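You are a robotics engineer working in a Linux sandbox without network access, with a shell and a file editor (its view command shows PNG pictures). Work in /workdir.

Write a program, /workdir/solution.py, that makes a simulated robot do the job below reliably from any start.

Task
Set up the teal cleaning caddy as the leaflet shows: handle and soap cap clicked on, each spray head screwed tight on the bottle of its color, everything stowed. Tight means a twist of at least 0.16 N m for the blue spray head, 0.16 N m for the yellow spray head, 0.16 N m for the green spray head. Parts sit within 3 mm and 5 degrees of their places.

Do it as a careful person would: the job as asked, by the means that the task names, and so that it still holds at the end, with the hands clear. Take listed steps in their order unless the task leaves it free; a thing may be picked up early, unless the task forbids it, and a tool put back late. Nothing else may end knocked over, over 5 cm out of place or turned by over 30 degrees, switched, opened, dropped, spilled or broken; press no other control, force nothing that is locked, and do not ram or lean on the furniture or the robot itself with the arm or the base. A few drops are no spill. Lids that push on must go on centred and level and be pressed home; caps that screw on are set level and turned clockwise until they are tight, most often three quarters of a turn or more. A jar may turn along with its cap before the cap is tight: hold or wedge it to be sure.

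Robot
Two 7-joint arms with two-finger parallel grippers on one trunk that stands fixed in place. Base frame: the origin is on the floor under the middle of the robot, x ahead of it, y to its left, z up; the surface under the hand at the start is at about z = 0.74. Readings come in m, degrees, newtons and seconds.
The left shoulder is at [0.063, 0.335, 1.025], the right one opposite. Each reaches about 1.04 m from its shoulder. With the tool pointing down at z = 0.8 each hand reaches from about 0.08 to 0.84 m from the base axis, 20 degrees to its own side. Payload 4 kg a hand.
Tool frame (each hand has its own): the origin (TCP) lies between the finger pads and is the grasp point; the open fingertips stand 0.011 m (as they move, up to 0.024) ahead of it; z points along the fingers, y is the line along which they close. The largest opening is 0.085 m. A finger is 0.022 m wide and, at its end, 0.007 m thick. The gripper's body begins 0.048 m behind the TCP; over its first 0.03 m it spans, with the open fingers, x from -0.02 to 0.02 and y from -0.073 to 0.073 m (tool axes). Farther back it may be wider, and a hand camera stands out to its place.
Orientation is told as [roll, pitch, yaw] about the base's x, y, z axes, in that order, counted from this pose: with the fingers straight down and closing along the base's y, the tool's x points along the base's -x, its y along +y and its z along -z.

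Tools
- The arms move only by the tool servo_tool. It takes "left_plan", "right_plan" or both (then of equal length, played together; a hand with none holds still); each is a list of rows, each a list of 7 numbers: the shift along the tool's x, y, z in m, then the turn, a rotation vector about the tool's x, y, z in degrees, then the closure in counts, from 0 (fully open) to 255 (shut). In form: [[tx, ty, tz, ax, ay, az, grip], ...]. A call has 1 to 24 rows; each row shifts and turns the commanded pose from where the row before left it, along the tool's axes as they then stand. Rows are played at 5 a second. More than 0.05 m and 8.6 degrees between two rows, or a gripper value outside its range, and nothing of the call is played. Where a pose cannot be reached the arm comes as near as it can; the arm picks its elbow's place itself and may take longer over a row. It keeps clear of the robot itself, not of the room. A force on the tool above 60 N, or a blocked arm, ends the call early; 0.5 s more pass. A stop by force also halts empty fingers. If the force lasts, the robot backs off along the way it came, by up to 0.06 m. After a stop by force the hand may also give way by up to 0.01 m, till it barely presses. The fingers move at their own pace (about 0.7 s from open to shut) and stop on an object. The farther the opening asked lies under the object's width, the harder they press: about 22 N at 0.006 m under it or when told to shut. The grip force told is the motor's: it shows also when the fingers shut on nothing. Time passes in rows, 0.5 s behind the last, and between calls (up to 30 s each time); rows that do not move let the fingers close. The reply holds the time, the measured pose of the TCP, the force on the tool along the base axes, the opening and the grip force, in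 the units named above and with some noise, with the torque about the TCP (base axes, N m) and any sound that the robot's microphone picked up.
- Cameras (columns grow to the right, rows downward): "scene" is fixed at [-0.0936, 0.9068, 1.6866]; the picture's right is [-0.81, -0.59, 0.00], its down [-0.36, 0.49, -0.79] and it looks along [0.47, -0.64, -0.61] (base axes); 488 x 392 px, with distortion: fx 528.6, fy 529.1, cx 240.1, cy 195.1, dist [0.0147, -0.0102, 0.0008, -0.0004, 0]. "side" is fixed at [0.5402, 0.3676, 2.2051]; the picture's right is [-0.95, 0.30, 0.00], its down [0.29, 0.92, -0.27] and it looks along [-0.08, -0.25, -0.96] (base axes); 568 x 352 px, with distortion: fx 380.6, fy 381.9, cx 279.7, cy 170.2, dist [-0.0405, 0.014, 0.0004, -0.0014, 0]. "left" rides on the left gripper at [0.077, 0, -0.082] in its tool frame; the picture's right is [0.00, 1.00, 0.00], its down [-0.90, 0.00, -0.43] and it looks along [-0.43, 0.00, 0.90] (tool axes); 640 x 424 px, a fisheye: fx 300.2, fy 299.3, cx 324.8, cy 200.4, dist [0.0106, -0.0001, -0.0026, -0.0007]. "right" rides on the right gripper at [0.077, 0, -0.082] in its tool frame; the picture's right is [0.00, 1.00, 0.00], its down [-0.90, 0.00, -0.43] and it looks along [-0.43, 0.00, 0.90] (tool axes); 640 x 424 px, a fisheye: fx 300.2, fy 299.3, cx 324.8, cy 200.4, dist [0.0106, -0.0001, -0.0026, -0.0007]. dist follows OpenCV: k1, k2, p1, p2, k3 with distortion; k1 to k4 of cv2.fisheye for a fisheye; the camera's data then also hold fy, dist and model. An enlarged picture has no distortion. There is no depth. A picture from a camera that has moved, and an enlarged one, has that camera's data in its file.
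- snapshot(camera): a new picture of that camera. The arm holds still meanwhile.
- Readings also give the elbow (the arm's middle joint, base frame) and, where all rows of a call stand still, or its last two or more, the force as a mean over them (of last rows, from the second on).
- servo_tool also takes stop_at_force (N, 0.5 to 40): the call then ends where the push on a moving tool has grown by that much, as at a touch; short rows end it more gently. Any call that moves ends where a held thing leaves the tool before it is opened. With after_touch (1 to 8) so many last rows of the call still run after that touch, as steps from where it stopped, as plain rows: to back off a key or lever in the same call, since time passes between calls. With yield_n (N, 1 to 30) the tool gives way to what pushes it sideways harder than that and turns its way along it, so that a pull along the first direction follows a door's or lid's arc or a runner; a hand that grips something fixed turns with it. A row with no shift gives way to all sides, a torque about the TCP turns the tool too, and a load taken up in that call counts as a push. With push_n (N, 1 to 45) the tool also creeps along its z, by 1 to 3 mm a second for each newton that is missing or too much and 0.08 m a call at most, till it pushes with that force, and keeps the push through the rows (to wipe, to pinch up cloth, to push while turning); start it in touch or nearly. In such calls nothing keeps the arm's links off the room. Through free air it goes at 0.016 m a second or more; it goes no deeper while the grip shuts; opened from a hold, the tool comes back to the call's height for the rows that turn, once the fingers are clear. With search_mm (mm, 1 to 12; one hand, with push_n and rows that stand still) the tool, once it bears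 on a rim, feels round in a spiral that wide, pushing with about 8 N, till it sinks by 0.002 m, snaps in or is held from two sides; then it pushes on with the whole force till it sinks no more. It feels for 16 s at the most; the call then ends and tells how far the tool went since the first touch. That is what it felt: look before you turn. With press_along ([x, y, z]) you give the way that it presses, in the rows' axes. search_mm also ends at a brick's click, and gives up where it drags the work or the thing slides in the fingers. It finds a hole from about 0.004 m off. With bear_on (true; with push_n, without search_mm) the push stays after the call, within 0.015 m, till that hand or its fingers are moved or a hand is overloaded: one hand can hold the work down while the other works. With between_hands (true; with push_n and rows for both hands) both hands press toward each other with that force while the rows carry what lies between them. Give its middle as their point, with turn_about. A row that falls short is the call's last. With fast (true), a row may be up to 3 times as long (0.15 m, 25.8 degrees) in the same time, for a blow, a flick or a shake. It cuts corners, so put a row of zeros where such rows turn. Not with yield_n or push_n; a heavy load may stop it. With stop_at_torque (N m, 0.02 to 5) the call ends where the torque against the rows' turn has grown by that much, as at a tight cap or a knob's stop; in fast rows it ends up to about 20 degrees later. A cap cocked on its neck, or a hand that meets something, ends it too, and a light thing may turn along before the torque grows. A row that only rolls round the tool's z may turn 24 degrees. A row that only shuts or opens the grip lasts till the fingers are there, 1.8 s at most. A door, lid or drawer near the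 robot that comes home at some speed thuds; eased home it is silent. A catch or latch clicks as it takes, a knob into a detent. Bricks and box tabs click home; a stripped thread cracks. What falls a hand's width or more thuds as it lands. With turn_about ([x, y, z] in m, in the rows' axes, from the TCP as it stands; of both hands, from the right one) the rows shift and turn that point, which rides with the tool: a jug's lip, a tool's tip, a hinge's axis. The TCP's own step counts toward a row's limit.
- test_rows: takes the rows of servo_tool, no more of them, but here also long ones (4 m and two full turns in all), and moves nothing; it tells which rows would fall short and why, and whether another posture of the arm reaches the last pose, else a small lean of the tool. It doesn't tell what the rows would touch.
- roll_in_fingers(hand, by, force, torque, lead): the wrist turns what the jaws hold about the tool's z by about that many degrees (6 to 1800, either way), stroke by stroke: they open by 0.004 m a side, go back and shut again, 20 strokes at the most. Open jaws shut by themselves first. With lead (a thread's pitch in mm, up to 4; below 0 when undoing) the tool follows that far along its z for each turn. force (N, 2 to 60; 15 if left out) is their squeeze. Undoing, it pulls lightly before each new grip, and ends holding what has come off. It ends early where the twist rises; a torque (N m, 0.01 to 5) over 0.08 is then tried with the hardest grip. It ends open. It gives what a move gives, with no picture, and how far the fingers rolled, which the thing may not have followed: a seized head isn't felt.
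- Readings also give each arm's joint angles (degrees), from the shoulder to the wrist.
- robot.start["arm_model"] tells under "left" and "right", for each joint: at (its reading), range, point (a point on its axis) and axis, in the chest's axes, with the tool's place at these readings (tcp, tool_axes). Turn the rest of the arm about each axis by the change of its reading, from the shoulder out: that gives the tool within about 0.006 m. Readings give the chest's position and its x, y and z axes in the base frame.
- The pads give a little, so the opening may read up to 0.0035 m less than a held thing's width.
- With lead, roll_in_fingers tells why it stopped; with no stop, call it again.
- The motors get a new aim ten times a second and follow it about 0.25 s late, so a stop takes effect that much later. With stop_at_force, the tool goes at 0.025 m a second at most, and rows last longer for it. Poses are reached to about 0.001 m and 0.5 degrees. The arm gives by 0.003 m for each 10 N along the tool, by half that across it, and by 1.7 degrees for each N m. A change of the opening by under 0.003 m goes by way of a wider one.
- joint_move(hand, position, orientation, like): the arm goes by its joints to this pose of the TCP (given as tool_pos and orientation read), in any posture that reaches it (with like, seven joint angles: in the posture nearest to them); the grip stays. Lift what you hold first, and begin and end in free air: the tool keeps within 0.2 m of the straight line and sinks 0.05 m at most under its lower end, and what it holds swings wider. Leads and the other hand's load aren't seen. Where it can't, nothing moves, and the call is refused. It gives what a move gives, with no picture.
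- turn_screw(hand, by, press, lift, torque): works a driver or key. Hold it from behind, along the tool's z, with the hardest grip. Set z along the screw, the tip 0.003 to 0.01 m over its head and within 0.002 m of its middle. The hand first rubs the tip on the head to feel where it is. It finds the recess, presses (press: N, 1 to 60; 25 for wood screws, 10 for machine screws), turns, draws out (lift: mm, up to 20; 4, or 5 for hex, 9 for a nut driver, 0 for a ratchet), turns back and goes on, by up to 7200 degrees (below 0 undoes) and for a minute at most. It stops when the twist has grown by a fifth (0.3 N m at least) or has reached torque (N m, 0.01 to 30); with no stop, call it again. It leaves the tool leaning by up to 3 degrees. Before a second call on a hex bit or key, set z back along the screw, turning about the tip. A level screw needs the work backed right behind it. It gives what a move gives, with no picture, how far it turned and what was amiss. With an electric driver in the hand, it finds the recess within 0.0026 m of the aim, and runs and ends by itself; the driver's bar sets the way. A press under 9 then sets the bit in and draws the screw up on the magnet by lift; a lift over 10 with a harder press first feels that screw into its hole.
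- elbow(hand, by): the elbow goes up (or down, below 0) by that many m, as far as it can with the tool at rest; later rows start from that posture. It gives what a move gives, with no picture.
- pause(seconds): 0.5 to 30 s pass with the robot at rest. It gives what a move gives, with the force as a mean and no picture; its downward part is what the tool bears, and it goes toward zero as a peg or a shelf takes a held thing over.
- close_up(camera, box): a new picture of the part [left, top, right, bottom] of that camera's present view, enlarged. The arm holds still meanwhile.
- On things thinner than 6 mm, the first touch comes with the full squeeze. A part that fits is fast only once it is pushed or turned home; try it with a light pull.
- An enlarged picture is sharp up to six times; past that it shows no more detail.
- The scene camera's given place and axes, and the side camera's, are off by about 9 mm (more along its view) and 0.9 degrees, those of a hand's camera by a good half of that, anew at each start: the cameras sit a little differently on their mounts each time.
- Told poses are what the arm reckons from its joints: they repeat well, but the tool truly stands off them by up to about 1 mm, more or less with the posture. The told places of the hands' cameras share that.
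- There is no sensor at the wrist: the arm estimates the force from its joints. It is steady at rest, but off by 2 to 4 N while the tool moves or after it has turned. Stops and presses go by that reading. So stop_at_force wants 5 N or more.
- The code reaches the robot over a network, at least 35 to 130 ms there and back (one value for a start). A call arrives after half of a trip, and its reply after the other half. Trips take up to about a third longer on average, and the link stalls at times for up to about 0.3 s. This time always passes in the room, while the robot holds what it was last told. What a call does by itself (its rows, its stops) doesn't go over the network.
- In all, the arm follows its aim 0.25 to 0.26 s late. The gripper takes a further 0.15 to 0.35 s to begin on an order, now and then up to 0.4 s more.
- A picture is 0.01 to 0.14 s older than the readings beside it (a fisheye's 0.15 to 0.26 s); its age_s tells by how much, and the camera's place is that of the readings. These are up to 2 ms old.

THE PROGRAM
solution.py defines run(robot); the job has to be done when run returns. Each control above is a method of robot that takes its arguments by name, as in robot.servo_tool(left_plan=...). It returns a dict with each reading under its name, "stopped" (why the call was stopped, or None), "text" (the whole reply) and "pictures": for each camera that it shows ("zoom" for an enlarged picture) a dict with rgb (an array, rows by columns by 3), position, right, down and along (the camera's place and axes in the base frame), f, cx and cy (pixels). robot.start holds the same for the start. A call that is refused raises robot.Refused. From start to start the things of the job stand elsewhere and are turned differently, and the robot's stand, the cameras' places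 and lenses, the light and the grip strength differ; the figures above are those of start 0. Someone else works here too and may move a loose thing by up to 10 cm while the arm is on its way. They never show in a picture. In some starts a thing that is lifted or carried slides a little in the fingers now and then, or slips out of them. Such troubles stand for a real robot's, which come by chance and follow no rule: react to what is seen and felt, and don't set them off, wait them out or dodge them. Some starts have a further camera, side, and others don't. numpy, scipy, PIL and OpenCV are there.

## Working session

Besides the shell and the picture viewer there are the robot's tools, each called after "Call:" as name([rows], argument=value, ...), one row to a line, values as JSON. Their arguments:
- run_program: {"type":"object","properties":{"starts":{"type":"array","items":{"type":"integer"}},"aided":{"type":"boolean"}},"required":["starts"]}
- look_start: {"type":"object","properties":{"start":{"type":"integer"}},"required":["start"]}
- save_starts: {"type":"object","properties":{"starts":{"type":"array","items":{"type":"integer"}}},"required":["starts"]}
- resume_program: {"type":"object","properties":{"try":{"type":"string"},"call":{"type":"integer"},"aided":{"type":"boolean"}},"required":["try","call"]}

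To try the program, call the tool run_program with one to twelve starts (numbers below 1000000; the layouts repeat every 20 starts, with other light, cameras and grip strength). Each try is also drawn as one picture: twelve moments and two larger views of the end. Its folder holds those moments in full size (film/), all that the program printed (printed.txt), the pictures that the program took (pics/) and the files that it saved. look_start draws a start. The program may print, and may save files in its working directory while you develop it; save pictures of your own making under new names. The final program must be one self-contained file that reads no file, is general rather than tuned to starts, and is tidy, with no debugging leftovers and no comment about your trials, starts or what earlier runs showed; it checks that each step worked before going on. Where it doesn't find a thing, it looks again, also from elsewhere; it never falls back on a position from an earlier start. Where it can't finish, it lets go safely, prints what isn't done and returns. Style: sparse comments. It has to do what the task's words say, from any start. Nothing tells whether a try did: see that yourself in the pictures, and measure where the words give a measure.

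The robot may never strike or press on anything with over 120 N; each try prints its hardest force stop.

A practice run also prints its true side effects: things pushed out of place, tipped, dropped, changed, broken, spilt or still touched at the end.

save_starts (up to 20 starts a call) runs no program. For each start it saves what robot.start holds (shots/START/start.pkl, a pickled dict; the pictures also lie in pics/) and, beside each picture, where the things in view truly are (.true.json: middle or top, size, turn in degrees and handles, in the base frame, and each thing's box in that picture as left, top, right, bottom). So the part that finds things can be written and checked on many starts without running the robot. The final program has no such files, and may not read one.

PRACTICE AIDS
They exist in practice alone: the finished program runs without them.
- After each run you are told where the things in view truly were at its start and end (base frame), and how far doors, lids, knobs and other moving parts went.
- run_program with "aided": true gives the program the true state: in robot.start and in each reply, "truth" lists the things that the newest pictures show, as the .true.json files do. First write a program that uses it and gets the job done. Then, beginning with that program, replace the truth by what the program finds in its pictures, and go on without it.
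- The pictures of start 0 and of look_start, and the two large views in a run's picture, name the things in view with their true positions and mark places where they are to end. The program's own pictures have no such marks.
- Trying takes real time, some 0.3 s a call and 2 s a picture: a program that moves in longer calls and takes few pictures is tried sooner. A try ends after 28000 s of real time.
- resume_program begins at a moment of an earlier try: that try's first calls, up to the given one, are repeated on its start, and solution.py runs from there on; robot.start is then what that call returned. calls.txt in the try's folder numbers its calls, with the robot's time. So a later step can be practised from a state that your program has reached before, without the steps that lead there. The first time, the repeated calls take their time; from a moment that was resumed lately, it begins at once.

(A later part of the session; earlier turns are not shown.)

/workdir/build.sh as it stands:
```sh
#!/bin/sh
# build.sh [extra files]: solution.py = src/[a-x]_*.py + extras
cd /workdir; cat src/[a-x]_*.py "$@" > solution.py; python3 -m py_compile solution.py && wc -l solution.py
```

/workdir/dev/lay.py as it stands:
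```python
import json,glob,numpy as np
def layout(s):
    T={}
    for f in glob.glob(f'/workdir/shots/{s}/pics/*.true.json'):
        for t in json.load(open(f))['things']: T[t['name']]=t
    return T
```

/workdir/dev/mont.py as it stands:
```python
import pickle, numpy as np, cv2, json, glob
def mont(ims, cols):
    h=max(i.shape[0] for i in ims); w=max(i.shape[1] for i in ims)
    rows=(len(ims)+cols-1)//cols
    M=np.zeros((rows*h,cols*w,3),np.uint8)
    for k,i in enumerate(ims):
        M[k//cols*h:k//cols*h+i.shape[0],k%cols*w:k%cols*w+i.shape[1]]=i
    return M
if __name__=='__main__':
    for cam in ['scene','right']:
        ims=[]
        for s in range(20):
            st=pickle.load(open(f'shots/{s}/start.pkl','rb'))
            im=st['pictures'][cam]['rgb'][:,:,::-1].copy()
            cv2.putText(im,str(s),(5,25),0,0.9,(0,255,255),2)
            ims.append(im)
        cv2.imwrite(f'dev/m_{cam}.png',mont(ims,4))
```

```bash
cd /workdir && cat src/c_hand.py src/d_plan.py
```

```text
# ---------------------------------------------------------------- the hands

UPPER_ARM, FOREARM, WRIST = 0.4207, 0.3145, 0.3095
FULL_OPENING, MOST_ROLL = 0.085, 150


class Trouble(Exception):
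    """A step didn't work."""


def glide(start, goal, anchor=DOWN, sweep=None, stride=0.04, swing=8):
    """Poses in row-sized steps. The frame in which the tool stands at anchor goes straight, turning
    about the vertical by the angle nearest to sweep."""
    a, b = start @ inv(anchor), goal @ inv(anchor)
    (lean_a, yaw_a), (lean_b, yaw_b) = lean_and_yaw(a), lean_and_yaw(b)
    turn = wrap(yaw_b - yaw_a) if sweep is None else sweep + wrap(yaw_b - yaw_a - sweep)
    angle = np.hypot(turn, norm(lean_b - lean_a))
    way = norm(b[:3, 3] - a[:3, 3]) + np.radians(norm(lean_b - lean_a)) * norm(anchor[:3, 3])
    count = int(max(way / stride, angle / swing)) + 1
    return [frame(a[:3, 3] + f * (b[:3, 3] - a[:3, 3]), lean_a + f * (lean_b - lean_a)) @ spin(yaw_a + f * turn) @ anchor
            for f in np.arange(1, count + 1) / count]


def closure_for(opening):
    return int(np.clip(round(255 * (1 - opening / FULL_OPENING)), 0, 255))


class Hand:
    """One arm. The grasp is the tool's pose in the frame of the load, if there is one."""

    def __init__(self, robot, name):
        self.robot, self.name, self.side = robot, name, 1 if name == "left" else -1
        joints = robot.start["arm_model"][name]["point"]
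        self.shoulder = np.add(robot.start["chest position"], (*joints[0][:2], joints[1][2]))
        self.mount, self.table = np.eye(4), None
        self.load, self.grasp = None, DOWN
        self.closure, self.sounds = 0, ""
        self.read(robot.start)
        self.aim = self.pose

    def read(self, reply):
        own = {key[len(self.name) + 1:]: value for key, value in reply.items() if key.startswith(self.name)}
        self.pose = frame(own["tool_pos"])
        self.pose[:3, :3] = Rotation.from_euler("xyz", own["orientation"], degrees=True).as_matrix() @ DOWN[:3, :3]
        self.width, self.elbow, self.joints = own["grip_width"], np.array(own["elbow"]), own["joint angles"]
        self.roll, self.squeeze = -self.side * self.joints[6], own["grasp_force"]
        self.sounds += str(reply.get("heard") or "")
        if self.load:
            self.load.pose = self.pose @ inv(self.grasp)

    @property
    def body(self):
        return Thing("hand", self.pose, gripper_shape(round(self.width * 1000)))

    def bearing(self, pose):
        return bearing_of(pose[:3, 3] - self.shoulder)

    def posture(self, pose):
        """With the elbow up: how far the wrist is from the shoulder, how it bends, and how it is rolled."""
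        x, y, z, place = pose[:3].T
        to_wrist = place - WRIST * z - self.shoulder
        length, along = norm(to_wrist), unit(to_wrist)
        lead = (length ** 2 + FOREARM ** 2 - UPPER_ARM ** 2) / (2 * length)
        forearm = lead * along - np.sqrt(max(FOREARM ** 2 - lead ** 2, 0)) * unit(UP - along[2] * along)
        return length, angle_between(forearm, z), bearing_of((forearm @ x, forearm @ y))

    def slack(self, pose):
        """How far the pose lies within reach, in m, whatever its roll."""
        length, bend, _ = self.posture(pose)
        return min(0.726 - length, length - 0.27, (113 - bend) / 400, (bend - 15) / 400, self.side * pose[1, 3] + 0.26)

    def reaches(self, pose):
        return self.slack(pose) >= 0 and abs(self.posture(pose)[2]) <= MOST_ROLL

    def within_reach(self, pose):
        inward = unit((self.shoulder - pose[:3, 3]) * (1, 1, 0))
        shifted = (frame(way * pull * inward) @ pose for pull in np.arange(0, 0.35, 0.005) for way in (1, -1))
        return next((near for near in shifted if self.slack(near) >= 0), pose)

    def sweep(self, goal):
        """The turn about the vertical that takes the wrist to the goal within its range."""
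        return self.posture(goal)[2] - self.roll + self.bearing(goal) - self.bearing(self.pose)

    def station(self, x, y, z, roll, pitch=0):
        heading = frame((x, y, z), (0, 0, self.bearing(frame((x, y, z)))))
        return heading @ frame(turn=(0, -pitch, 0)) @ spin(180 + roll) @ DOWN

    def pressing(self, pose, force):
        """The aim at which the springy arm, held up at the pose, presses straight down with that force."""
        push, along, place = -force * UP, pose[:3, 2], pose[:3, 3]
        shift, turn = 0.0002 * (push + (push @ along) * along), 0
        for joint, stiffness in ((self.shoulder, 1600), (self.elbow, 1600), (place - WRIST * along, 500)):
            bend = np.cross(place - joint, push) / stiffness
            shift, turn = shift + np.cross(bend, place - joint), turn + bend
        return frame(shift) @ turned(pose, np.degrees(turn), place)

    def play(self, poses, **options):
        """Takes the aim through the poses. Tells what stopped it, if anything."""
        steps = []
        for last, pose in zip([self.aim, *poses], poses):
            shift, turn = gap(last, pose)
            steps += [pose] if shift < 0.049 and turn < (25 if options.get("fast") else 8.5) else glide(last, pose, swing=6)
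        for i in range(0, len(steps), 24):
            rows = []
            for pose in steps[i:i + 24]:
                step, self.aim = inv(self.aim) @ pose, pose
                rows.append([*map(float, step[:3, 3]), *map(float, turn_of(step)), self.closure])
            reply = self.robot.servo_tool(**{f"{self.name}_plan": rows}, **options)
            self.read(reply)
            if reply["stopped"]:
                self.aim = self.pose
                return reply["stopped"]
        return None

    def follow(self, poses):
        """Moves through free air, and makes sure that the tool gets there."""
        goal = poses[-1]
        for _ in range(3):
            stopped = self.play(poses + [goal] * 2)
            if stopped:
                raise Trouble(stopped)
            shift, turn = gap(self.pose, goal)
            if shift < 0.001 and turn < 0.35:
                return
            self.aim, poses = self.pose, glide(self.pose, goal)
        if shift > 0.003 or turn > 1.5:
            raise Trouble(f"the {self.name} hand fell short by {shift:.3f} m and {turn:.0f} degrees")

    def move(self, goal, stride=0.02):
        self.follow(glide(self.aim, goal, stride=stride))

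    def swing(self, goal):
        """Goes by the joints, into the posture with the elbow up."""
        like = [-self.side * self.bearing(goal), 10, 0, 85, 0, 90, -self.side * self.posture(goal)[2]]
        angles = Rotation.from_matrix((goal @ DOWN)[:3, :3]).as_euler("xyz", degrees=True)
        try:
            self.read(self.robot.joint_move(hand=self.name, position=goal[:3, 3].tolist(), orientation=angles.tolist(),
                                            like=list(map(float, like))))
            self.aim = goal if gap(self.pose, goal)[0] < 0.002 else self.pose
        except self.robot.Refused:
            self.follow(glide(self.aim, goal, sweep=self.sweep(goal)))

    def feel(self, goal, force=8):
        """Moves slowly until it touches something. Tells whether it did."""
        return bool(self.play(glide(self.aim, goal, stride=0.005) + [goal], stop_at_force=force))

    def press(self, pose, force):
        aim = self.pressing(pose, force)
        return self.play(glide(self.aim, aim, stride=0.007) + [aim])

    def jaws(self, opening):
        self.closure = closure_for(opening)
        self.play([self.aim] * 3)

    def pinch(self, width, force):
        """Grips a thing that would crush, with about that force."""
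        under = 0.0025
        for _ in range(3):
            self.jaws(width - 0.0007 - under)
            if abs(self.squeeze - force) < 0.25 * force:
                break
            under *= np.clip(force / max(self.squeeze, 1), 0.5, 1.5)

    def look(self):
        return View(self.robot.snapshot(camera=self.name)["pictures"][self.name], self)


# ---------------------------------------------------------------- grasps and routes

GRIPS = {  # where the fingertips stand on the thing (mm up it and off its middle), the jaws' turn, and a cost
    "handle": ((139, 0, 0, 0),),
    "bottle": ((117, 0, 0, 0),),
    "head": ((28, 0, 0, 0), (28, 0, 180, 0)),
    "box": ((75, 0, 0, 0), (85, 0, 0, 0.3), (76, 18, 0, 0.2), (76, -18, 0, 0.2), (78, 0, 90, 0.8), (86, 0, 90, 1.1)),
    "eraser": ((74, 0, 90, 0), (74, 0, 0, 0.2), (83, 0, 90, 0.3), (82, 12, 90, 0.6), (82, -12, 90, 0.6)),
    "soap": ((55, 0, 0, 0), (90, 0, 0, 0.3)),
    "cap": ((4, 0, 0, 0),),
    "roll": ((72, 0, 0, 0), (81, 0, 0, 0.3)),
    "brush": ((60, 0, 0, 0), (80, 0, 0, 0.4)),
}
PITCHES = range(-56, 57, 8)
NOZZLE_SWING = 115
HOVER = 0.025

Place = collections.namedtuple("Place", "host seat entry")
Plan = collections.namedtuple("Plan", "hand tool grasp width opening seat")


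def kind(name):
    return name.split()[-1]


def place_of(name):
    """Where a part belongs: on what, at which pose on that, and how far above this pose it first meets it."""
    if kind(name) == "head":
        return Place(name.replace("head", "bottle"), frame(UP * 0.127), 0.109)
    if name == "soap cap":
        return Place("soap", frame(UP * 0.090), 0.012)
    x, y = {**ROUND_WELLS, **SQUARE_WELLS}[name][:2]
    return Place("caddy", frame((x / 1000, y / 1000, FLOOR)), 0.056 if name == "handle" else DECK - FLOOR)


def grasp_on(shape, low, shift, turn, pitch):
    """The tool's pose in the thing's frame, and the thing's width between the pads."""
    low, lean = low / 1000, np.radians(pitch)
    width = 2 * abs(shape.skin[shape.skin[:, 2] > low + 0.002] @ spin(turn)[:3, 1]).max()
    bite = min(0.016, (shape.top - low) / 2)
    centre = spin(turn) @ frame((shift / 1000, 0, low + bite * np.cos(lean) + 0.008 * abs(np.sin(lean))))
    return centre @ DOWN @ frame(turn=(0, pitch, 0)) @ frame(UP * (bite - finger_reach(width))), width


def hand_skin(opening):
    return gripper_shape(round(1000 * min(opening, FULL_OPENING))).skin


def room(tool, opening, things, rises=(0, 0.025, 0.05, 0.09), enough=0.012):
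    """How much room the hand has at that pose and on its way straight down to it."""
    points = carry(tool, hand_skin(opening))
    for rise in rises:
        enough = clearance(points + UP * rise, things, enough) if enough > 0 else enough
    return enough


def crowding(free):
    return np.inf if free < 0.0005 else 3 * (1 - free / 0.012) ** 3 + 0.3 * (1 - free / 0.012)


def strain(hand, tool, rise):
    """The cost of reaching a pose and the one that far above it."""
    slack, roll = min(hand.slack(tool), hand.slack(raised(tool, rise))), abs(hand.posture(tool)[2])
    if slack < 0.002 or roll > MOST_ROLL:
        return np.inf
    crossing, lean = max(0, -hand.side * tool[1, 3]), angle_between(tool[:3, 2], -UP)
    wrist = (roll / MOST_ROLL) ** 6 + (roll / 400) ** 2 + lean / 120 + (lean / 50) ** 2
    return max(0, 1 - slack / 0.03) ** 2 + wrist + 2 * crossing


def hidden(tool, thing, pose, others):
    """The share of the thing at that pose which the others hide from the hand's camera."""
    points, eye = carry(pose, thing.shape.points[:40]), carry(tool, CAMERA)
    return (cast(eye, points, others)[0] < norm(points - eye, axis=1) - 0.002).mean()


def cheapest(options, further):
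    """The best of the options (cost, choice), with the dearer part of the cost worked out only as needed."""
    best = np.inf, None
    for cost, choice in sorted(options, key=lambda option: option[0]):
        if cost >= best[0]:
            break
        more, result = further(choice)
        best = min(best, (cost + more, result), key=lambda option: option[0])
    return best


def hover_over(thing, tool):
    """How far the hand rises from the pose until its fingertips are clear above the thing."""
    return carry(thing.pose, thing.shape.corners)[:, 2].max() + HOVER - carry(tool, UP * 0.024)[2]


def seat_options(hand, thing, grasp, host, place):
    """The turns at which the thing may be set in its place, each with the cost of reaching it."""
    turns = np.arange(-195, 16, 15) if kind(thing.name) == "head" else np.arange(0, 360, thing.shape.repeat or 15)
    seats = [place.seat @ spin(turn) for turn in turns]
    return [(strain(hand, host.pose @ seat @ grasp, place.entry + 0.012), seat) for seat in seats]


def best_seat(options, thing, grasp, width, host, others):
    def further(seat):
        pose = raised(host.pose @ seat, 0.03)
        cost = crowding(room(host.pose @ seat @ grasp, width + 0.002, others))
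        return cost + hidden(pose @ grasp, thing, pose, others), seat

    return cheapest(options, further)


def plan_move(hands, thing, host, place, lift, others):
    """Chooses the hand, the grasp and the turn at which the thing is taken to its place."""
    yields = kind(thing.name) == "head" and thing.tilt < 20  # a hanging head turns into line with the jaws
    turns = (0, 12, -12, 24, -24, 35, -35) if yields else np.arange(0, 360, thing.shape.repeat or 15)

    def take(tool, width):
        cost, opening = min((crowding(room(tool, width + play, others)) + cost, width + play)
                            for play, cost in ((0.03, 0), (0.012, 0.3)))
        return cost + hidden(raised(tool, 0.04), thing, thing.pose, others), (tool, opening)

    def complete(choice):
        hand, grasp, width, starts, ends, least = choice
        first, start = cheapest(starts, lambda tool: take(tool, width))
        second, seat = best_seat(ends, thing, grasp, width, host, others) if start else (np.inf, None)
        return first + second - least, start and Plan(hand, start[0], grasp, width, start[1], seat)

    options = []
    for hand, (*grip, cost), pitch in itertools.product(hands, GRIPS[kind(thing.name)], PITCHES):
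        grasp, width = grasp_on(thing.shape, *grip, pitch)
        tools = [thing.pose @ spin(turn) @ grasp for turn in turns]
        starts = [(strain(hand, tool, max(lift, hover_over(thing, tool))) + yields * (turn / 25) ** 2, tool)
                  for turn, tool in zip(turns, tools)]
        ends = seat_options(hand, thing, grasp, host, place)
        least = min(cost for cost, _ in starts) + min(cost for cost, _ in ends)
        options.append((cost + least, (hand, grasp, width, starts, ends, least)))
    return cheapest(options, complete)


def nozzle_turn(head, bottle):
    """How far the nozzle points away from outward, anticlockwise."""
    return wrap(bearing_of((inv(bottle.pose) @ head.pose)[:, 0]) + 90)


def plan_turning(hands, head, bottle, others):
    """Chooses the grasp that lets the head swing widest about its bottle. Gives it with the swing's ends."""
    now, body = nozzle_turn(head, bottle), head.shape.skin[head.shape.skin[:, 2] > -0.015]
    beside = [thing for thing in others if thing is not bottle]

    def swing(hand, grasp, clear):
        ends = []
        for step in (-5, 5):
            end = now
            while abs(end + step) <= max(NOZZLE_SWING, abs(end)):
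                pose = head.pose @ spin(end + step - now)
                if not (hand.reaches(raised(pose @ grasp, 0.005)) and clear(pose)):
                    break
                end += step
            ends.append(end)
        return 60 / (ends[1] - ends[0] + 1) * 4 + max(ends[0], -ends[1], 0) / 20, ends

    def complete(choice):
        hand, grasp, width, least = choice
        points = np.r_[body, carry(grasp, hand_skin(width))] - 0.006 * UP
        cost, ends = swing(hand, grasp, lambda pose: clearance(carry(pose, points), beside, 0.003) >= 0.003)
        tool = head.pose @ grasp
        return cost - least + crowding(room(tool, width + 0.016, others)), (Plan(hand, tool, grasp, width, width + 0.016, None), ends)

    options = []
    for hand, (*grip, _), pitch in itertools.product(hands, GRIPS["head"], PITCHES):
        grasp, width = grasp_on(head.shape, *grip, pitch)
        tool = head.pose @ grasp
        if np.isfinite(strain(hand, tool, hover_over(head, tool))):
            least = swing(hand, grasp, lambda pose: True)[0]
            options.append((least + abs(pitch) / 30 + 2 * max(0, -hand.side * tool[1, 3]), (hand, grasp, width, least)))
    return cheapest(options, complete)


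def viewpoints(hand, target, distances):
    """Poses within reach from which the hand's camera faces the target."""
    for away, height, bearing in itertools.product(distances, (1.12, 1.2), range(0, 360, 20)):
        eye = np.r_[(target - away * spin(bearing)[:3, 0])[:2], height]
        lean = frame(turn=(0, 22 - angle_between(target - eye, -UP), 0))
        tool = frame(eye, (0, 0, bearing)) @ lean @ DOWN @ frame(-CAMERA)
        if hand.reaches(tool) and hand.slack(tool) > 0.005:
            yield tool


def plan_route(hand, goal, things):
    """A way to the goal over the things."""
    body = hand_skin(max(hand.width, FULL_OPENING * (1 - hand.closure / 255)))
    if hand.load:
        body = np.r_[body, carry(inv(hand.grasp), hand.load.shape.skin)]
    anchor = hand.grasp if hand.load and hand.load.tilt < 30 else DOWN
    best = -np.inf, None
    for height in (0.955, 1.03, 0.92, 0.89, 0.86):
        above = [raised(end, max(0, height - carry(end, body)[:, 2].min())) for end in (hand.aim, goal)]
        legs = glide(hand.aim, above[0]), glide(*above, anchor, hand.sweep(goal)), glide(above[1], goal, stride=0.03)
        path = [hand.within_reach(pose) for leg in legs for pose in leg + leg[-1:]][:-2] + [goal]
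        spare = np.inf
        for pose in path:
            wanted = min(0.025, 0.4 * min(gap(pose, hand.aim)[0], gap(pose, goal)[0]))
            if wanted > 0.002:
                spare = min(spare, clearance(carry(pose, body), things, wanted) / wanted)
        best = max(best, (spare, path), key=lambda route: route[0])
        if spare >= 1:
            break
    if best[0] < 0.1:
        raise Trouble(f"no clear way for the {hand.name} hand")
    return best[1]
```

```bash
cd /workdir && cat src/e_scene.py src/f_job.py
```

```text
# ---------------------------------------------------------------- what is known of the table

SEARCH_ORDER = ("caddy", "handle", *[f"{c} {part}" for part in ("head", "bottle") for c in COLOURS], "dryer box",
                "soap", "bag roll", "brush", "leaflet", "eraser", "soap cap")
FOUND, THERE = 0.44, 0.32


def usual_stance(name):
    return frame(UP * (TABLE + {"head": 0.12, "handle": 0.006}.get(kind(name), 0)))


def around(thing, reach):
    x, y = thing.place[:2]
    return x - reach, x + reach, y - reach, y + reach


class Scene:
    def __init__(self, views):
        self.table = find_table(views)
        (near, right), (far, left) = self.table.shape.corners[:, :2].min(0), self.table.shape.corners[:, :2].max(0)
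        self.area = near, far, right, left
        walls = [block((-500, 1500), (1000 * right - 200, 1000 * right - 80), (0, 2000)),
                 block((1000 * far + 20, 1000 * far + 200), 1500, (0, 2000))]
        self.walls = Thing("walls", np.eye(4), Shape(*[Piece("any", w, True) for w in walls], spacing=0.5))
        self.things, self.seats = {}, {}
        for view in views:
            self.bound(view)

    def bound(self, view):
        view.off_table = ~view.covered(self.table)
        return view

    def others(self, *but):
        return [thing for thing in self.things.values() if thing not in but]

    def obstacles(self, *but):
        return self.others(*but) + [self.walls]

    def riders(self, host):
        direct = [self.things[name] for name, (on, _) in self.seats.items() if on is host]
        return direct + [rider for thing in direct for rider in self.riders(thing)]

    def settle(self):
        """Lets the parts that are fitted follow what they sit on."""
        for name, (host, seat) in self.seats.items():
            self.things[name].pose = host.pose @ seat

    def add_racks(self):
        heads = [self.things[f"{c} head"] for c in COLOURS]
        middle, along = np.mean([h.place for h in heads], axis=0), heads[2].place - heads[0].place
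        self.things["stand"] = Thing("stand", frame((*middle[:2], TABLE), (0, 0, bearing_of(along) + 90)))
        self.things["holder"] = Thing("holder", raised(self.things["handle"].pose, -0.006))

    def seek(self, name, area, views):
        old = self.things.get(name)
        unknown = [old, *self.riders(old)] if old else []
        found, score = search(name, usual_stance(name), area, views, self.others(*unknown))
        if score < FOUND:
            return False
        self.seats.pop(name, None)
        self.shift(self.things.setdefault(name, found), found.pose)
        return True

    def shift(self, thing, pose):
        thing.pose = pose
        if thing.name in self.seats:
            host = self.seats[thing.name][0]
            self.seats[thing.name] = host, inv(host.pose) @ pose
        self.settle()

    def measure(self, thing, views):
        """Measures a thing where it was last seen. Gives its support, and on how many points."""
        twin, others = Thing(thing.name, thing.pose), self.others(thing)
        adjust(views, {twin: resting(twin)}, others)
        score, count = support(twin, views, others)
        if score > THERE:
            self.shift(thing, twin.pose)
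        return score, count


# ---------------------------------------------------------------- the job

STATIONS = ((0.38, 0.38, 1.13, 130, 0), (0.62, 0.2, 1.13, 130, 12), (0.6, 0.3, 1.12, 20, 0))
PARTS = ("handle", *[f"{c} {part}" for part in ("bottle", "head") for c in COLOURS], "dryer box", "eraser", "soap",
         "soap cap", "bag roll", "brush")
CLICKING = ("handle", "soap cap")
THREAD_PITCH, THREAD_DEPTH = 0.003, 0.006
LIGHT_PUSH, FIRM_PUSH, TWIST = 10, 35, 0.21
MOST_TRIES = 5


class Job:
    def __init__(self, robot):
        self.robot, self.scene = robot, None
        self.hands = [Hand(robot, name) for name in ("left", "right")]
        self.busy, self.fast = None, set()

    # ---- getting about

    def travel(self, hand, goal):
        other = self.hands[hand is self.hands[0]]
        hand.follow(plan_route(hand, goal, self.scene.obstacles(hand.load) + [other.body]))

    def park(self, hand):
        goal = hand.station(0.42, 0.52 if hand.side > 0 else max(self.scene.area[2] + 0.07, -0.52), 1.15, 0)
        self.travel(hand, goal)
        if abs(hand.joints[2]) > 30:
            hand.swing(goal)
        if hand is self.busy:
            self.busy = None

    def call_on(self, hand):
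        if self.busy and (self.busy is not hand or abs(hand.joints[2]) > 60):
            self.park(self.busy)
        self.busy = hand

    # ---- looking

    def look(self, hand):
        return self.scene.bound(hand.look())

    def survey(self):
        views = []
        for hand in self.hands:
            own, way = [View(self.robot.start["pictures"][hand.name], hand)], np.copysign(1, hand.roll)
            for x, y, z, roll, pitch in STATIONS:
                hand.swing(hand.station(x, hand.side * y, z, way * roll, pitch))
                own.append(hand.look())
            find_mount(own)
            views += own
        scene = self.scene = Scene(views)
        for name in SEARCH_ORDER:
            if not scene.seek(name, scene.area, views):
                self.find(name, None, views)
            if name == "caddy":
                caddy = scene.things[name]
                adjust(views, {caddy: resting(caddy)}, [], (3, 2, 2), self.hands)
        scene.add_racks()
        for hand in self.hands:
            self.park(hand)

    def find(self, name, near, views):
        if near is None or not self.scene.seek(name, near, views):
            raise Trouble(f"the {name} isn't to be seen")

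    def confirm(self, thing, view):
        """Measures a thing, and seeks it if it isn't there. Tells whether it was about where it was thought."""
        before = thing.pose
        if self.scene.measure(thing, [view])[0] < THERE:
            self.find(thing.name, around(thing, 0.14), [view])
            return False
        shift, turn = gap(before, thing.pose)
        return shift < 0.008 and turn < 6

    def post_watcher(self, hand):
        """Sends the other hand to where it sees the load from the side."""
        watcher, target = self.hands[hand is self.hands[0]], hand.load.middle
        things = self.scene.obstacles() + [hand.body]

        def apart(tool):
            away = tool[:3, 3] - hand.pose[:3, 3]
            return norm(away[:2]) > 0.25 and watcher.side * away[1] > 0.15 and room(tool, FULL_OPENING, things, (0,), 0.05) >= 0.05

        def sideways(tool):
            sight = target - carry(tool, CAMERA)
            return abs(sight @ hand.pose[:3, 1]) / norm(sight) ** 1.5

        tool = next(filter(apart, sorted(viewpoints(watcher, target, (0.35, 0.42, 0.5)), key=sideways, reverse=True)), None)
        if tool is not None:
            self.travel(watcher, tool)
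            return watcher

    def look_across(self, watcher, hand):
        """A view by the watcher, brought into line with what the working hand knows of the caddy."""
        view, caddy = self.look(watcher), self.scene.things["caddy"]
        twin = Thing(caddy.name, caddy.pose)
        adjust([view], {twin: resting(twin)}, self.scene.others(caddy) + [hand.body])
        view.tool = caddy.pose @ inv(twin.pose) @ view.tool
        return view

    def measure_load(self, hand, view):
        others = self.scene.others(hand.load) + ([] if view.hand is hand else [hand.body])
        score = fit_held(hand.load, hand.pose @ frame(UP * (finger_reach(hand.width) - 0.008)), view, others)
        hand.grasp = inv(hand.load.pose) @ hand.pose
        return score

    # ---- taking and putting

    def take(self, thing, plan):
        hand, grasp = plan.hand, inv(thing.pose) @ plan.tool
        rise = hover_over(thing, plan.tool)
        self.call_on(hand)
        hand.closure = closure_for(plan.opening)
        self.travel(hand, raised(plan.tool, rise))
        if not self.confirm(thing, self.look(hand)):
            raise Trouble(f"the {thing.name} has moved")
        hand.play([raised(thing.pose @ grasp, rise)])
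        if hand.feel(thing.pose @ grasp, 10):
            raise Trouble(f"the hand met something on its way to the {thing.name}")
        hand.follow([thing.pose @ grasp])
        if not self.confirm(thing, self.look(hand)):
            raise Trouble(f"the {thing.name} has moved")
        if gap(thing.pose @ grasp, hand.aim)[0] > 0.0015:
            hand.move(thing.pose @ grasp)
        hand.pinch(plan.width, 12) if thing.name == "dryer box" else hand.jaws(0)
        if abs(hand.width - plan.width) > 0.004:
            raise Trouble(f"the grip on the {thing.name} failed")
        off = carry(inv(hand.pose), (thing.pose @ grasp)[:3, 3]) * (1, 0, 1)
        hand.load, hand.grasp = thing, plan.grasp @ frame(-off)
        thing.pose = hand.pose @ inv(hand.grasp)
        self.scene.seats.pop(thing.name, None)

    def release(self, hand, host, seat):
        """Lets go of the load, which sits on the host, and looks whether it stays there."""
        thing, hand.load, hand.grasp, scene = hand.load, None, DOWN, self.scene
        scene.seats[thing.name] = host, seat
        scene.settle()
        hand.jaws(hand.width + 0.007)
        hand.move(raised(hand.aim, hover_over(thing, hand.aim)))
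        view = self.look(hand)
        scene.measure(scene.things["caddy"], [view])
        scene.measure(thing, [view])

    def put(self, hand, host, seat, entry):
        thing, scene, watcher = hand.load, self.scene, None
        stops = [UP * (entry + HOVER), UP * (entry + 0.006)]
        if kind(thing.name) == "head":
            stops = [(0.006, 0, entry + 0.012), UP * 0.016]

        def tool_at(stop):
            return host.pose @ seat @ frame(stop) @ hand.grasp

        self.travel(hand, hand.within_reach(tool_at(stops[0])))
        if thing.name == "handle":
            watcher = self.post_watcher(hand)
        for stop, onward in zip(stops, (stops[1], -0.003 * UP)):
            hand.follow([hand.aim])
            view = self.look(hand)
            if not self.confirm(scene.things["caddy"], view):
                raise Trouble("the caddy has moved")
            if host.name != "caddy":
                scene.measure(host, [view])
            self.measure_load(hand, view)
            if watcher:
                self.measure_load(hand, self.look_across(watcher, hand))
            hand.move(hand.within_reach(tool_at(stop)))
            hand.sounds = ""
            if hand.feel(tool_at(onward)) and stop is stops[0]:
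                raise Trouble(f"the {thing.name} met something")
        home = tool_at((0, 0, 0))
        if thing.name in CLICKING:
            self.press_home(hand, home)
        short = hand.pose[2, 3] - home[2, 3]
        hand.play([raised(home, short)])
        if short > 0.003:
            raise Trouble(f"the {thing.name} didn't go home")
        self.release(hand, host, seat if thing.shape.repeat else place_of(thing.name).seat)
        if watcher:
            self.park(watcher)

    def press_home(self, hand, home):
        for force in (10, 20, 32):
            short = hand.pose[2, 3] - home[2, 3]
            if "snap" not in hand.sounds and short < 0.01:
                hand.press(raised(home, short), force)
        if "snap" in hand.sounds or hand.pose[2, 3] - home[2, 3] < 0.001:
            self.fast.add(hand.load.name)

    # ---- the steps

    def fit(self, name):
        scene, place = self.scene, place_of(name)
        thing, host = scene.things[name], scene.things[place.host]
        hand = self.busy
        if hand and hand.load is thing:
            options = seat_options(hand, thing, hand.grasp, host, place)
            _, seat = best_seat(options, thing, hand.grasp, hand.width, host, scene.obstacles(thing))
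        else:
            lift = {"head": 0.108, "handle": 0.04}.get(kind(name), 0.02)
            _, plan = plan_move(self.hands, thing, host, place, lift, scene.obstacles(thing))
            if not plan:
                raise Trouble(f"no way to take the {name} to its place")
            self.take(thing, plan)
            hand, seat = plan.hand, plan.seat
            hand.move(raised(hand.aim, lift))
        if seat is None:
            raise Trouble(f"no way to set the {name} in its place")
        self.put(hand, host, seat, place.entry)

    def stroke(self, hand, axis, start, end, force, **options):
        """Turns the head about the axis, bearing down on it. Tells what stopped it, if anything."""
        turns = np.linspace(start, end, int(abs(end - start) / (15 if options.get("fast") else 3)) + 2)
        sinking = THREAD_PITCH / 360 * (0 < force < FIRM_PUSH)
        poses = [hand.pressing(raised(axis, sinking * (turn - start)) @ spin(turn) @ hand.grasp, force) for turn in turns]
        if gap(hand.aim, poses[0])[0] > 0.001:
            poses = glide(hand.aim, poses[0], stride=0.008) + poses
        return hand.play(poses + poses[-1:], **options)

    def tighten(self, name):
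        """Works the head like a ratchet: pressed down, the bottle stands; lifted, it turns back with the head."""
        scene, place = self.scene, place_of(name)
        head, bottle = scene.things[name], scene.things[place.host]
        _, found = plan_turning(self.hands, head, bottle, scene.obstacles(head))
        if not found:
            raise Trouble(f"no way to turn the {name}")
        plan, (low, high) = found
        self.take(head, plan)
        hand, touch = plan.hand, (bottle.pose @ place.seat)[2, 3]
        well = scene.things["caddy"].pose @ place_of(bottle.name).seat

        def turn(end, force=0, rise=0.0, **options):
            axis = raised(bottle.pose, head.place[2] - bottle.place[2] + rise) @ spin(-90)
            return self.stroke(hand, axis, nozzle_turn(head, bottle), end, force, **options)

        def wind_to(end):
            height = head.place[2]
            scene.shift(bottle, well)
            turn(end, rise=0.004, fast=True)
            head.pose = raised(head.pose, height - head.place[2])

        turn(high, fast=True)
        owed, tight = 840, False
        for _ in range(40):
            depth, now = touch - head.place[2], nozzle_turn(head, bottle)
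            if now - low < min(45, (high - low) / 2):
                wind_to(high)
            elif depth < 0.7 * THREAD_DEPTH and owed > 0:
                turn(low, LIGHT_PUSH, fast=True)
                owed -= now - low
            elif owed > 0 or depth < 0.7 * THREAD_DEPTH:
                end = max(low, now - max(owed, 120 if depth < 0.9 * THREAD_DEPTH else 30))
                turn(end, FIRM_PUSH, fast=True)
                owed -= now - end + 1
            else:
                turn(now - 8, FIRM_PUSH, fast=True)
                tight = bool(turn(max(low, now - 40), FIRM_PUSH, stop_at_torque=TWIST))
                if tight:
                    break
                owed = 120
        end = np.clip(0, low, high)
        wind_to(end)
        turn(end)
        if tight:
            self.fast.add(name)
        self.release(hand, bottle, raised(place.seat, head.place[2] - touch) @ spin(end - 90))
        if not tight:
            raise Trouble(f"the {name} didn't get tight")

    def recover(self):
        hand = self.busy
        if hand.load and hand.width < 0.004:
            hand.load, hand.grasp = None, DOWN
        if not hand.load and hand.squeeze > 3:
            hand.jaws(hand.width + 0.012)
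        hand.aim = hand.pose
        hand.move(hand.within_reach(raised(hand.pose, 0.07)))

    def steps_left(self):
        for name in PARTS:
            if name not in self.scene.seats:
                yield self.fit, name
            elif kind(name) == "head" and name not in self.fast:
                yield self.tighten, name

    def run(self):
        self.survey()
        tries = collections.Counter()
        while step := next(self.steps_left(), None):
            tries[step] += 1
            if tries[step] > 3:
                break
            try:
                step[0](step[1])
            except Trouble:
                self.recover()
        self.park(self.busy)


def run(robot):
    try:
        Job(robot).run()
    except Trouble as trouble:
        print(f"Not done: {trouble}")
```

```bash
cd /workdir && cat src/z_debug.py dev/rv.py dev/resume.py
```

```text
# ======== development only ========
import copy, pickle, time, traceback, base64
LOG = open('log.txt', 'w')
np.set_printoptions(suppress=True, linewidth=200, precision=1)
TRUE={'caddy':'cleaning caddy','leaflet':'leaflet','handle':'caddy handle','dryer box':'dryer sheet box','soap':'soap bottle','bag roll':'trash bag roll','eraser':'eraser pad','brush':'scrub brush','soap cap':'soap cap','stand':'drying stand','holder':'slotted holder'}
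for _c in COLOURS: TRUE[_c+' head']=_c+' spray head'; TRUE[_c+' bottle']=_c+' spray bottle'
class Spy:
    def __init__(s, robot, n=0):
        s.r, s.start, s.Refused, s.n, s.t, s.last = robot, robot.start, robot.Refused, n, 0, robot.start
        s.truth = {t['name']: t for t in robot.start.get('truth', [])}; s.looks = []; s.now = dict(s.truth)
    def __getattr__(s, name):
        def call(**kw):
            try: rep = getattr(s.r, name)(**kw)
            except s.Refused as e:
                log('REFUSED', name, str(e)[:200]); raise
            s.n += 1; s.t = rep.get('time_s', s.t)
            if 'left_tool_pos' in rep: s.last = rep
            if name == 'snapshot': s.now = {t['name']: t for t in rep.get('truth', [])}; s.truth.update(s.now)
            if rep.get('stopped'): log('  stopped:', str(rep['stopped']).replace('the force on the tool changed by as much as was asked','touch').split('; the commanded')[0][:170])
            if rep.get('heard'): log('  heard:', rep['heard'])
            return rep
        return call
SPY = JOB = None
def log(*a): print('%4d %5.0f' % (SPY.n, SPY.t), *a, file=LOG, flush=True)
def err(thing):
    t = getattr(SPY, 'now', SPY.truth).get(TRUE.get(thing.name))
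    if not t: return ''
    rp = thing.shape.repeat
    return 'err %s yaw %.1f tilt %.1f/%s' % (1000 * (thing.middle - t['centre']), (bearing_of(thing.pose[:, 0]) - t['yaw'] + rp / 2) % rp - rp / 2 if rp else 0, thing.tilt, t['tilt'])
def show(a):
    if isinstance(a, (Thing, Hand)): return a.name
    if isinstance(a, (float, np.floating)): return '%.4g' % a
    if isinstance(a, np.ndarray): return str(1000 * a[:3, 3]) if a.shape == (4, 4) else '~'
    if isinstance(a, Plan): return '%s pitch %.0f w %.0f open %.0f roll %.0f' % (a.hand.name, angle_between(a.tool[:3, 2], -UP), 1000 * a.width, 1000 * a.opening, a.hand.posture(a.tool)[2])
    if isinstance(a, tuple) and len(a) < 4: return '(' + ' '.join(map(show, a)) + ')'
    return str(a) if isinstance(a, (str, int, bool, np.bool_, np.integer, type(None))) else '~'
def trace(owner, name, before=False, extra=None, args=True):
    d = owner if isinstance(owner, dict) else owner.__dict__
    if name not in d: return
    f = d[name]
    def g(*a, **k):
        words = ' '.join(w for w in map(show, a) if w != '~') if args else ''
        if before: log(name.upper(), words)
        was = {id(x): x.pose.copy() for x in a if isinstance(x, Thing)}
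        if isinstance(a[-1], Hand) or len(a) > 1 and isinstance(a[1], Hand): was['grasp'] = a[1].grasp.copy()
        r = f(*a, **k)
        if not before: log(' ', name, words, '->', show(r), extra(a, was) if extra else '')
        return r
    owner.__setitem__(name, g) if isinstance(owner, dict) else setattr(owner, name, g)
def moved(a, was):
    t = a[1]; d = inv(was[id(t)]) @ t.pose
    return 'by %s %.1f %s' % (1000 * (t.place - was[id(t)][:3, 3]), turn_of(d)[2], err(t))
def slid(a, was):
    h = a[1]; d = inv(h.grasp) @ was['grasp']
    return '%s base %s turn %s %s' % (h.load.name, 1000 * (inv(h.grasp)[:3, 3] - inv(was['grasp'])[:3, 3]), turn_of(d), err(h.load)) if h.load else ''
def state(h): return 'lag %s w %.1f/%.0f F %s' % (1000 * (h.pose[:3, 3] - h.aim[:3, 3]), 1000 * h.width, h.squeeze, np.array(SPY.last[h.name + '_contact_force']))
def dump():
    sc = JOB.scene
    return dict(n=SPY.n, hands=[{k: (v.name if isinstance(v, Thing) else v) for k, v in h.__dict__.items() if k != 'robot'} for h in JOB.hands],
                job={k: (v.name if isinstance(v, Hand) else copy.deepcopy(v)) for k, v in JOB.__dict__.items() if k not in ('robot', 'scene', 'hands', 'views', 'survey')},
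                things=sc and {k: t.pose.copy() for k, t in sc.things.items()}, seats=sc and {k: (h.name, s) for k, (h, s) in sc.seats.items()},
                table=sc and sc.table.shape.corners, truth=getattr(SPY, 'now', SPY.truth))
_look = Hand.look
def look(h):
    v = _look(h); SPY.looks.append(dict(dump(), hand=h.name, lens={k: x for k, x in v.lens.items() if k != 'rgb'})); return v
Hand.look = look
STEPS = []
for _n in ('fit', 'tighten'):
    if _n in Job.__dict__:
        def _w(self, *a, _f=Job.__dict__[_n], _n=_n):
            STEPS.append(((_n, *map(show, a)), dump())); pickle.dump((STEPS, SPY.looks), open('state.pkl', 'wb')); return _f(self, *a)
        setattr(Job, _n, _w)
for _n in ('fit', 'tighten', 'park', 'recover', 'look_for', 'set_aside', 'check', 'release'): trace(Job, _n, True)
trace(Job, 'measure_load', extra=slid); trace(Scene, 'measure', extra=moved)
trace(Scene, 'seek', extra=lambda a, w: err(a[0].things[a[1]]) if a[1] in a[0].things else '')
trace(globals(), 'search'); trace(globals(), 'plan_move'); trace(globals(), 'plan_turning')
for _n in ('feel', 'press', 'jaws'): trace(Hand, _n, extra=lambda a, w: state(a[0]))
trace(Job, 'stroke', extra=lambda a, w: 'z %.1f ' % (1000 * a[1].load.place[2]) + state(a[1]) if a[1].load else '')
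trace(Job, 'travel', extra=lambda a, w: str(np.array(a[1].joints).round()))
_init = Trouble.__init__
def _trouble(s, *a): log('TROUBLE', *a); Exception.__init__(s, *a)
Trouble.__init__ = _trouble
RESUME = globals().get('RESUME')
def restore(st, robot):
    job = Job.__new__(Job); job.robot = robot; job.hands = []
    slab = Thing('table', frame(UP * TABLE), Shape(Piece('any', 1000 * st['table'], True), spacing=0.03))
    ft = globals()['find_table']; globals()['find_table'] = lambda v: slab
    sc = job.scene = Scene([]); globals()['find_table'] = ft
    sc.things = {k: Thing(k, p) for k, p in st['things'].items()}; sc.seats = {k: (sc.things[h], s) for k, (h, s) in st['seats'].items()}
    for d in st['hands']:
        h = Hand.__new__(Hand); h.__dict__.update(d); h.robot = robot; h.squeeze = 0; h.load = h.load and sc.things[h.load]; job.hands.append(h)
    job.fast = set(); job.__dict__.update(st['job']); job.busy = next((h for h in job.hands if h.name == job.busy), None)
    return job
_jinit = Job.__init__
def _ji(self, robot):
    global JOB
    JOB = self
    if RESUME:
        self.__dict__.update(restore(pickle.loads(base64.b64decode(RESUME)), robot).__dict__); self.survey = lambda: None
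    else: _jinit(self, robot)
Job.__init__ = _ji
_dump = dump
def dump():
    d = _dump(); d['job'].pop('survey', None); return d
_run = run
def run(robot):
    global SPY
    SPY = Spy(robot, pickle.loads(base64.b64decode(RESUME))['n'] if RESUME else 0); t0 = time.process_time()
    try: _run(SPY)
    except Exception: log('CRASH', traceback.format_exc()); print('CRASH')
    log('END cpu %.0f' % (time.process_time() - t0)); pickle.dump((STEPS, SPY.looks), open('state.pkl', 'wb'))
"""replay of looks: R=Run('019_start2'); v,T,st=R.look(i)"""
from off import *
import os,json
class Run:
    def __init__(s,name):
        s.dir=f'/workdir/runs/{name}'; s.steps,s.looks=pickle.load(open(s.dir+'/state.pkl','rb'))
        s.files=sorted(f for f in glob.glob(s.dir+'/pics/*.png') if not os.path.basename(f).startswith('000') and ('left' in f or 'right' in f))[-len(s.looks):]
    def index(s,n): return [l['n'] for l in s.looks].index(n)
    def look(s,i):
        st=s.looks[i]; h=types.SimpleNamespace(**[h for h in st['hands'] if h['name']==st['hand']][0])
        v=View(dict(st['lens'],rgb=cv2.imread(s.files[i])[:,:,::-1].copy()),h)
        if st['table'] is not None: v.off_table=~v.covered(Thing('table',frame(UP*TABLE),Shape(Piece('any',1000*st['table'],True),spacing=0.03)))
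        return v,{k:Thing(k,p.copy()) for k,p in (st['things'] or {}).items()},st
if __name__=='__main__':
    R=Run(sys.argv[1]); k=float(os.environ.get('K',1)); ims=[]
    for n in sys.argv[2:]:
        v,T,st=R.look(R.index(int(n))); im=draw(v,list(T.values()) if not os.environ.get('RAW') else [],k=2)
        if os.environ.get('BOX'): a,b,c,d=[2*int(x) for x in os.environ['BOX'].split(',')]; im=im[b:d,a:c]
        im=cv2.resize(im,None,fx=k/2,fy=k/2,interpolation=cv2.INTER_AREA) if k!=2 else im.copy()
        cv2.putText(im,n,(3,14),0,0.5,(0,255,255),1); ims.append(im)
    cv2.imwrite('/workdir/dev/t.png',mont(ims,int(os.environ.get('COLS',2))))
"""resume.py RUN 'step words' [extra files]: builds solution.py that goes on from that step; prints the call"""
import sys,pickle,base64,os
steps,_=pickle.load(open(f'/workdir/runs/{sys.argv[1]}/state.pkl','rb'))
st=[s for k,s in steps if ' '.join(k).startswith(sys.argv[2])][0]
open('/workdir/dev/_r.py','w').write('\nRESUME=%r\n'%base64.b64encode(pickle.dumps(st)))
os.system('sh /workdir/build.sh dev/_r.py src/z_debug.py '+' '.join(sys.argv[3:])); print('call',st['n'])
```

```bash
cd /workdir && export OMP_NUM_THREADS=1 OPENBLAS_NUM_THREADS=1 && sed -n '/FIT soap/,$p' runs/024_start2/log.txt | cut -c1-200 | head -50; cd dev && cat off.py | head -40; python3 rv.py 024_start2 415 && echo ok
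```

```text
 400   855 FIT soap
 400   855   plan_move soap caddy (caddy [ 16. -50.   4.] 0.036) 0.02 -> (0.6528 left pitch 8 w 18 open 48 roll -6) 
 400   855 PARK right
 401   864   travel right [ 420. -520. 1150.] -> None [ 18.  21.  70.  74. -20.  98.  21.]
 403   873   travel left [350.8  78.3 890.9] -> None [ 29.  18. -15. 119.   8.  36.  -3.]
 404   873   measure soap -> (0.5955 146) by [-0.4  0.3 -0. ] -0.0 err [ 0.2 -0.2  0.1] yaw 0.0 tilt 0.0/0
 406   876   feel left [350.3  78.7 855.3] 10 -> False lag [-0.5  0.2 -0.8] w 48.4/0 F [0.9 1.6 1.9]
 408   877   measure soap -> (0.6164 191) by [ 0.  -0.1 -0.1] 0.0 err [ 0.2 -0.2  0. ] yaw 0.0 tilt 0.0/0
 409   879   jaws left 0 -> None lag [-0.5  0.1 -0.7] w 17.7/41 F [0.6 0.8 1.3]
 413   888   travel left [459.8 -45.3 919. ] -> None [ 36.  34. -13.  85.  12.  54. -21.]
 415   890   measure caddy -> (0.5856 141) by [-0.1  0.6 -0.1] 0.2 err [-0.3  0.6 -0.7] yaw -0.0 tilt 0.0/0
 415   890   measure_load left -> 0.4569 soap base [-44.5   0.1 -20.6] turn [ -0.  -37.8   0. ] err [-13.3   7.9   3.8] yaw 0.0 tilt 37.8/0
 419   897   feel left [439.4 -32.6 891.5] -> False lag [0.4 0.9 0.3] w 17.7/40 F [ 1.8  0.3 -1.2]
 422   899   measure caddy -> (0.7588 129) by [ 0.7 -0.2 -0.1] 0.1 err [ 0.5  0.4 -0.7] yaw 0.1 tilt 0.0/0
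 422   899   measure_load left -> 0.5801 soap base [ 3.8  0.  -2.8] turn [-0.   3.1  0. ] err [-11.1   6.8   0.5] yaw 0.0 tilt 3.2/32
 424   903   stopped: stopped in row 3 (left hand): touch
 424   903   feel left [444.4 -35.5 843.2] -> True lag [0. 0. 0.] w 17.7/41 F [-1.7  1.5  1.3]
 425   904 TROUBLE the soap didn't go home
 425   904 RECOVER 
 428   908 FIT soap
 431   916   travel left [444.  -57.4 907.2] -> None [ 94.  50.  47.  88.  11.  53. -95.]
 433   917   measure caddy -> (0.3605 175) by [-4.1  3.4 -0. ] 0.2 err [-20.6   0.7  -0.7] yaw 0.2 tilt 0.0/0
 433   917   measure_load left -> 0.4854 soap base [46.5  0.  23.3] turn [-0.  37.7 -0. ] err [-1.  -0.2  0.2] yaw 0.0 tilt 37.8/40
 435   922   feel left [456.7 -44.8 899.3] -> False lag [ 0.5 -0.2  0. ] w 17.7/41 F [-0.7  0.1 -1. ]
 437   923   measure caddy -> (0.3225 111) by [ 2.6 -0.5  0. ] -0.2 err [-18.    0.2  -0.7] yaw 0.1 tilt 0.0/0
 437   923   measure_load left -> 0.4177 soap base [-31.   -0.   -5.5] turn [  0.  -24.4   0. ] err [-9.5 -5.6 -0.8] yaw 0.0 tilt 24.5/2
 439   927   stopped: stopped in row 5 (left hand): touch
 439   927   feel left [444.3 -53.6 853.4] -> True lag [0. 0. 0.] w 17.7/40 F [ 0.9 -2.7 -0.6]
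 440   928 TROUBLE the soap didn't go home
 440   928 RECOVER 
 441   930 FIT soap
 443   935   travel left [441.8 -43.5 917.4] -> None [ 81.  31.  34. 104.  12.  32. -62.]
 445   936   measure caddy -> (0.4466 193) by [-1.4  0.4 -0. ] -0.0 err [-19.4   0.6  -0.7] yaw 0.1 tilt 0.0/0
 445   936   measure_load left -> 0.4344 soap base [0.7 0.  0.3] turn [-0.   0.3  0. ] err [-10.4   0.3  -5.2] yaw 0.0 tilt 0.2/27
 447   940   feel left [440.3 -43.1 898.4] -> False lag [ 0.  -0.4  0.5] w 17.2/41 F [0.3 1.9 0.3]
 449   941   measure caddy -> (0.4193 154) by [-0.1  0.1 -0. ] 0.0 err [-19.5   0.7  -0.8] yaw 0.1 tilt 0.0/0
 449   941   measure_load left -> 0.4402 soap base [ 0. -0.  0.] turn [0. 0. 0.] err [-10.4   1.   -5.8] yaw 0.0 tilt 0.3/27
 451   945   stopped: stopped in row 6 (left hand): touch
 451   945   feel left [440.2 -43.1 853.3] -> True lag [0. 0. 0.] w 17.2/40 F [-0.1 -1.  -3.6]
 452   946 TROUBLE the soap didn't go home
 452   946 RECOVER 
 454   949 PARK left
 455   954   travel left [ 420.  520. 1150.] -> None [ 18.  20.  70.  74. -19.  98.  20.]
 456   958 END cpu 33
"""offline helpers"""
import sys,pickle,glob,time,types
sys.path.insert(0,'/workdir/dev')
from mont import mont
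from lay import layout
for _f in sorted(glob.glob('/workdir/src/[a-x]_*.py')): exec(compile(open(_f).read(),_f,'exec'))
TRUE={'caddy':'cleaning caddy','leaflet':'leaflet','handle':'caddy handle','dryer box':'dryer sheet box','soap':'soap bottle','bag roll':'trash bag roll','eraser':'eraser pad','brush':'scrub brush','soap cap':'soap cap','stand':'drying stand','holder':'slotted holder'}
for _c in COLOURS: TRUE[_c+' head']=_c+' spray head'; TRUE[_c+' bottle']=_c+' spray bottle'
def true_things(T):
    out={}
    for n,k in TRUE.items():
        if k in T:
            t=T[k]; P=frame([*t['centre'][:2],t['foot_top_z'][0]],(0,0,t['yaw']+(90 if n=='holder' else 0)))
            if 'head' in n: P=P@frame((0.013,0,0.1))
            out[n]=Thing(n,P)
    return out
def pose_of(r,h):
    P=frame(r[h+'_tool_pos']); P[:3,:3]=Rotation.from_euler('xyz',r[h+'_orientation'],degrees=True).as_matrix(); return P@DOWN
def load(s):
    V,T=pickle.load(open(glob.glob(f'/workdir/runs/01[67]_start{s}/views.pkl')[0],'rb')); T={**layout(s%20),**T}
    H={h:types.SimpleNamespace(name=h,mount=np.eye(4),table=None) for h in('left','right')}; views=[]
    for h,pic,r in V:
        H[h].pose=pose_of(r,h); H[h].width=r[h+'_grip_width']; views.append(View(pic,H[h]))
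    return views,true_things(T),H
STARTS=[20,21,22,23,24,25,27,28,29,31,32,36]
def draw(view,things,k=2,span=2,gamma=0.7):
    im=cv2.resize((255*(view.lens['rgb'][:,:,::-1]/255)**gamma).astype(np.uint8),None,fx=k,fy=k,interpolation=cv2.INTER_CUBIC)
    for t in [view.gripper,*things]:
        P,o,w,g=edges(view,t,[x for x in things if x is not t],span)
        for u,oo,ww in zip((view.project(P)+0.5)*k-0.5,o,w):
            cv2.circle(im,tuple(u.round().astype(int)),0 if k<3 else 1,(0,255,0) if ww>0.3 and abs(oo)<0.8 else (0,0,255),-1)
    return im
class Zoom(View):
    def __init__(s,pic,table):
        s.told=np.eye(4); s.told[:3]=np.array([pic[k] for k in("right","down","along","position")]).T
        h=types.SimpleNamespace(pose=s.told@inv(LENS),width=0.085,mount=np.eye(4),table=np.float32(table)); View.__init__(s,pic,h)
    def project(s,P):
        l=carry(inv(s.told),P); return l[...,:2]/np.maximum(l[...,2:],1e-3)*s.lens['f']+[s.lens['cx'],s.lens['cy']]
def yaw_of(P): return bearing_of(P[:,0])
NEW=[40,42,43,46,47,48,50,53,54,55,56,58]
ok
```

View /workdir/start0/pics/000_scene.png

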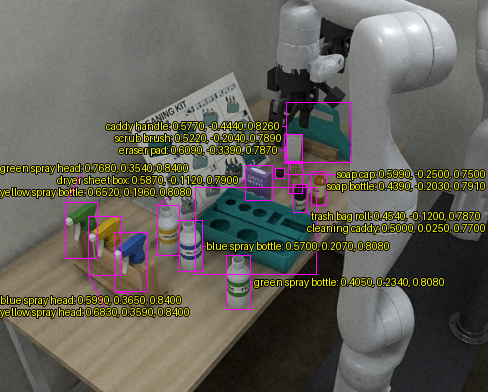

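```bash
cd /workdir/dev && export OMP_NUM_THREADS=1 OPENBLAS_NUM_THREADS=1 && BOX=160,100,480,424 K=1.6 COLS=3 python3 rv.py 024_start2 408 415 449
```

```text
(no output)
```

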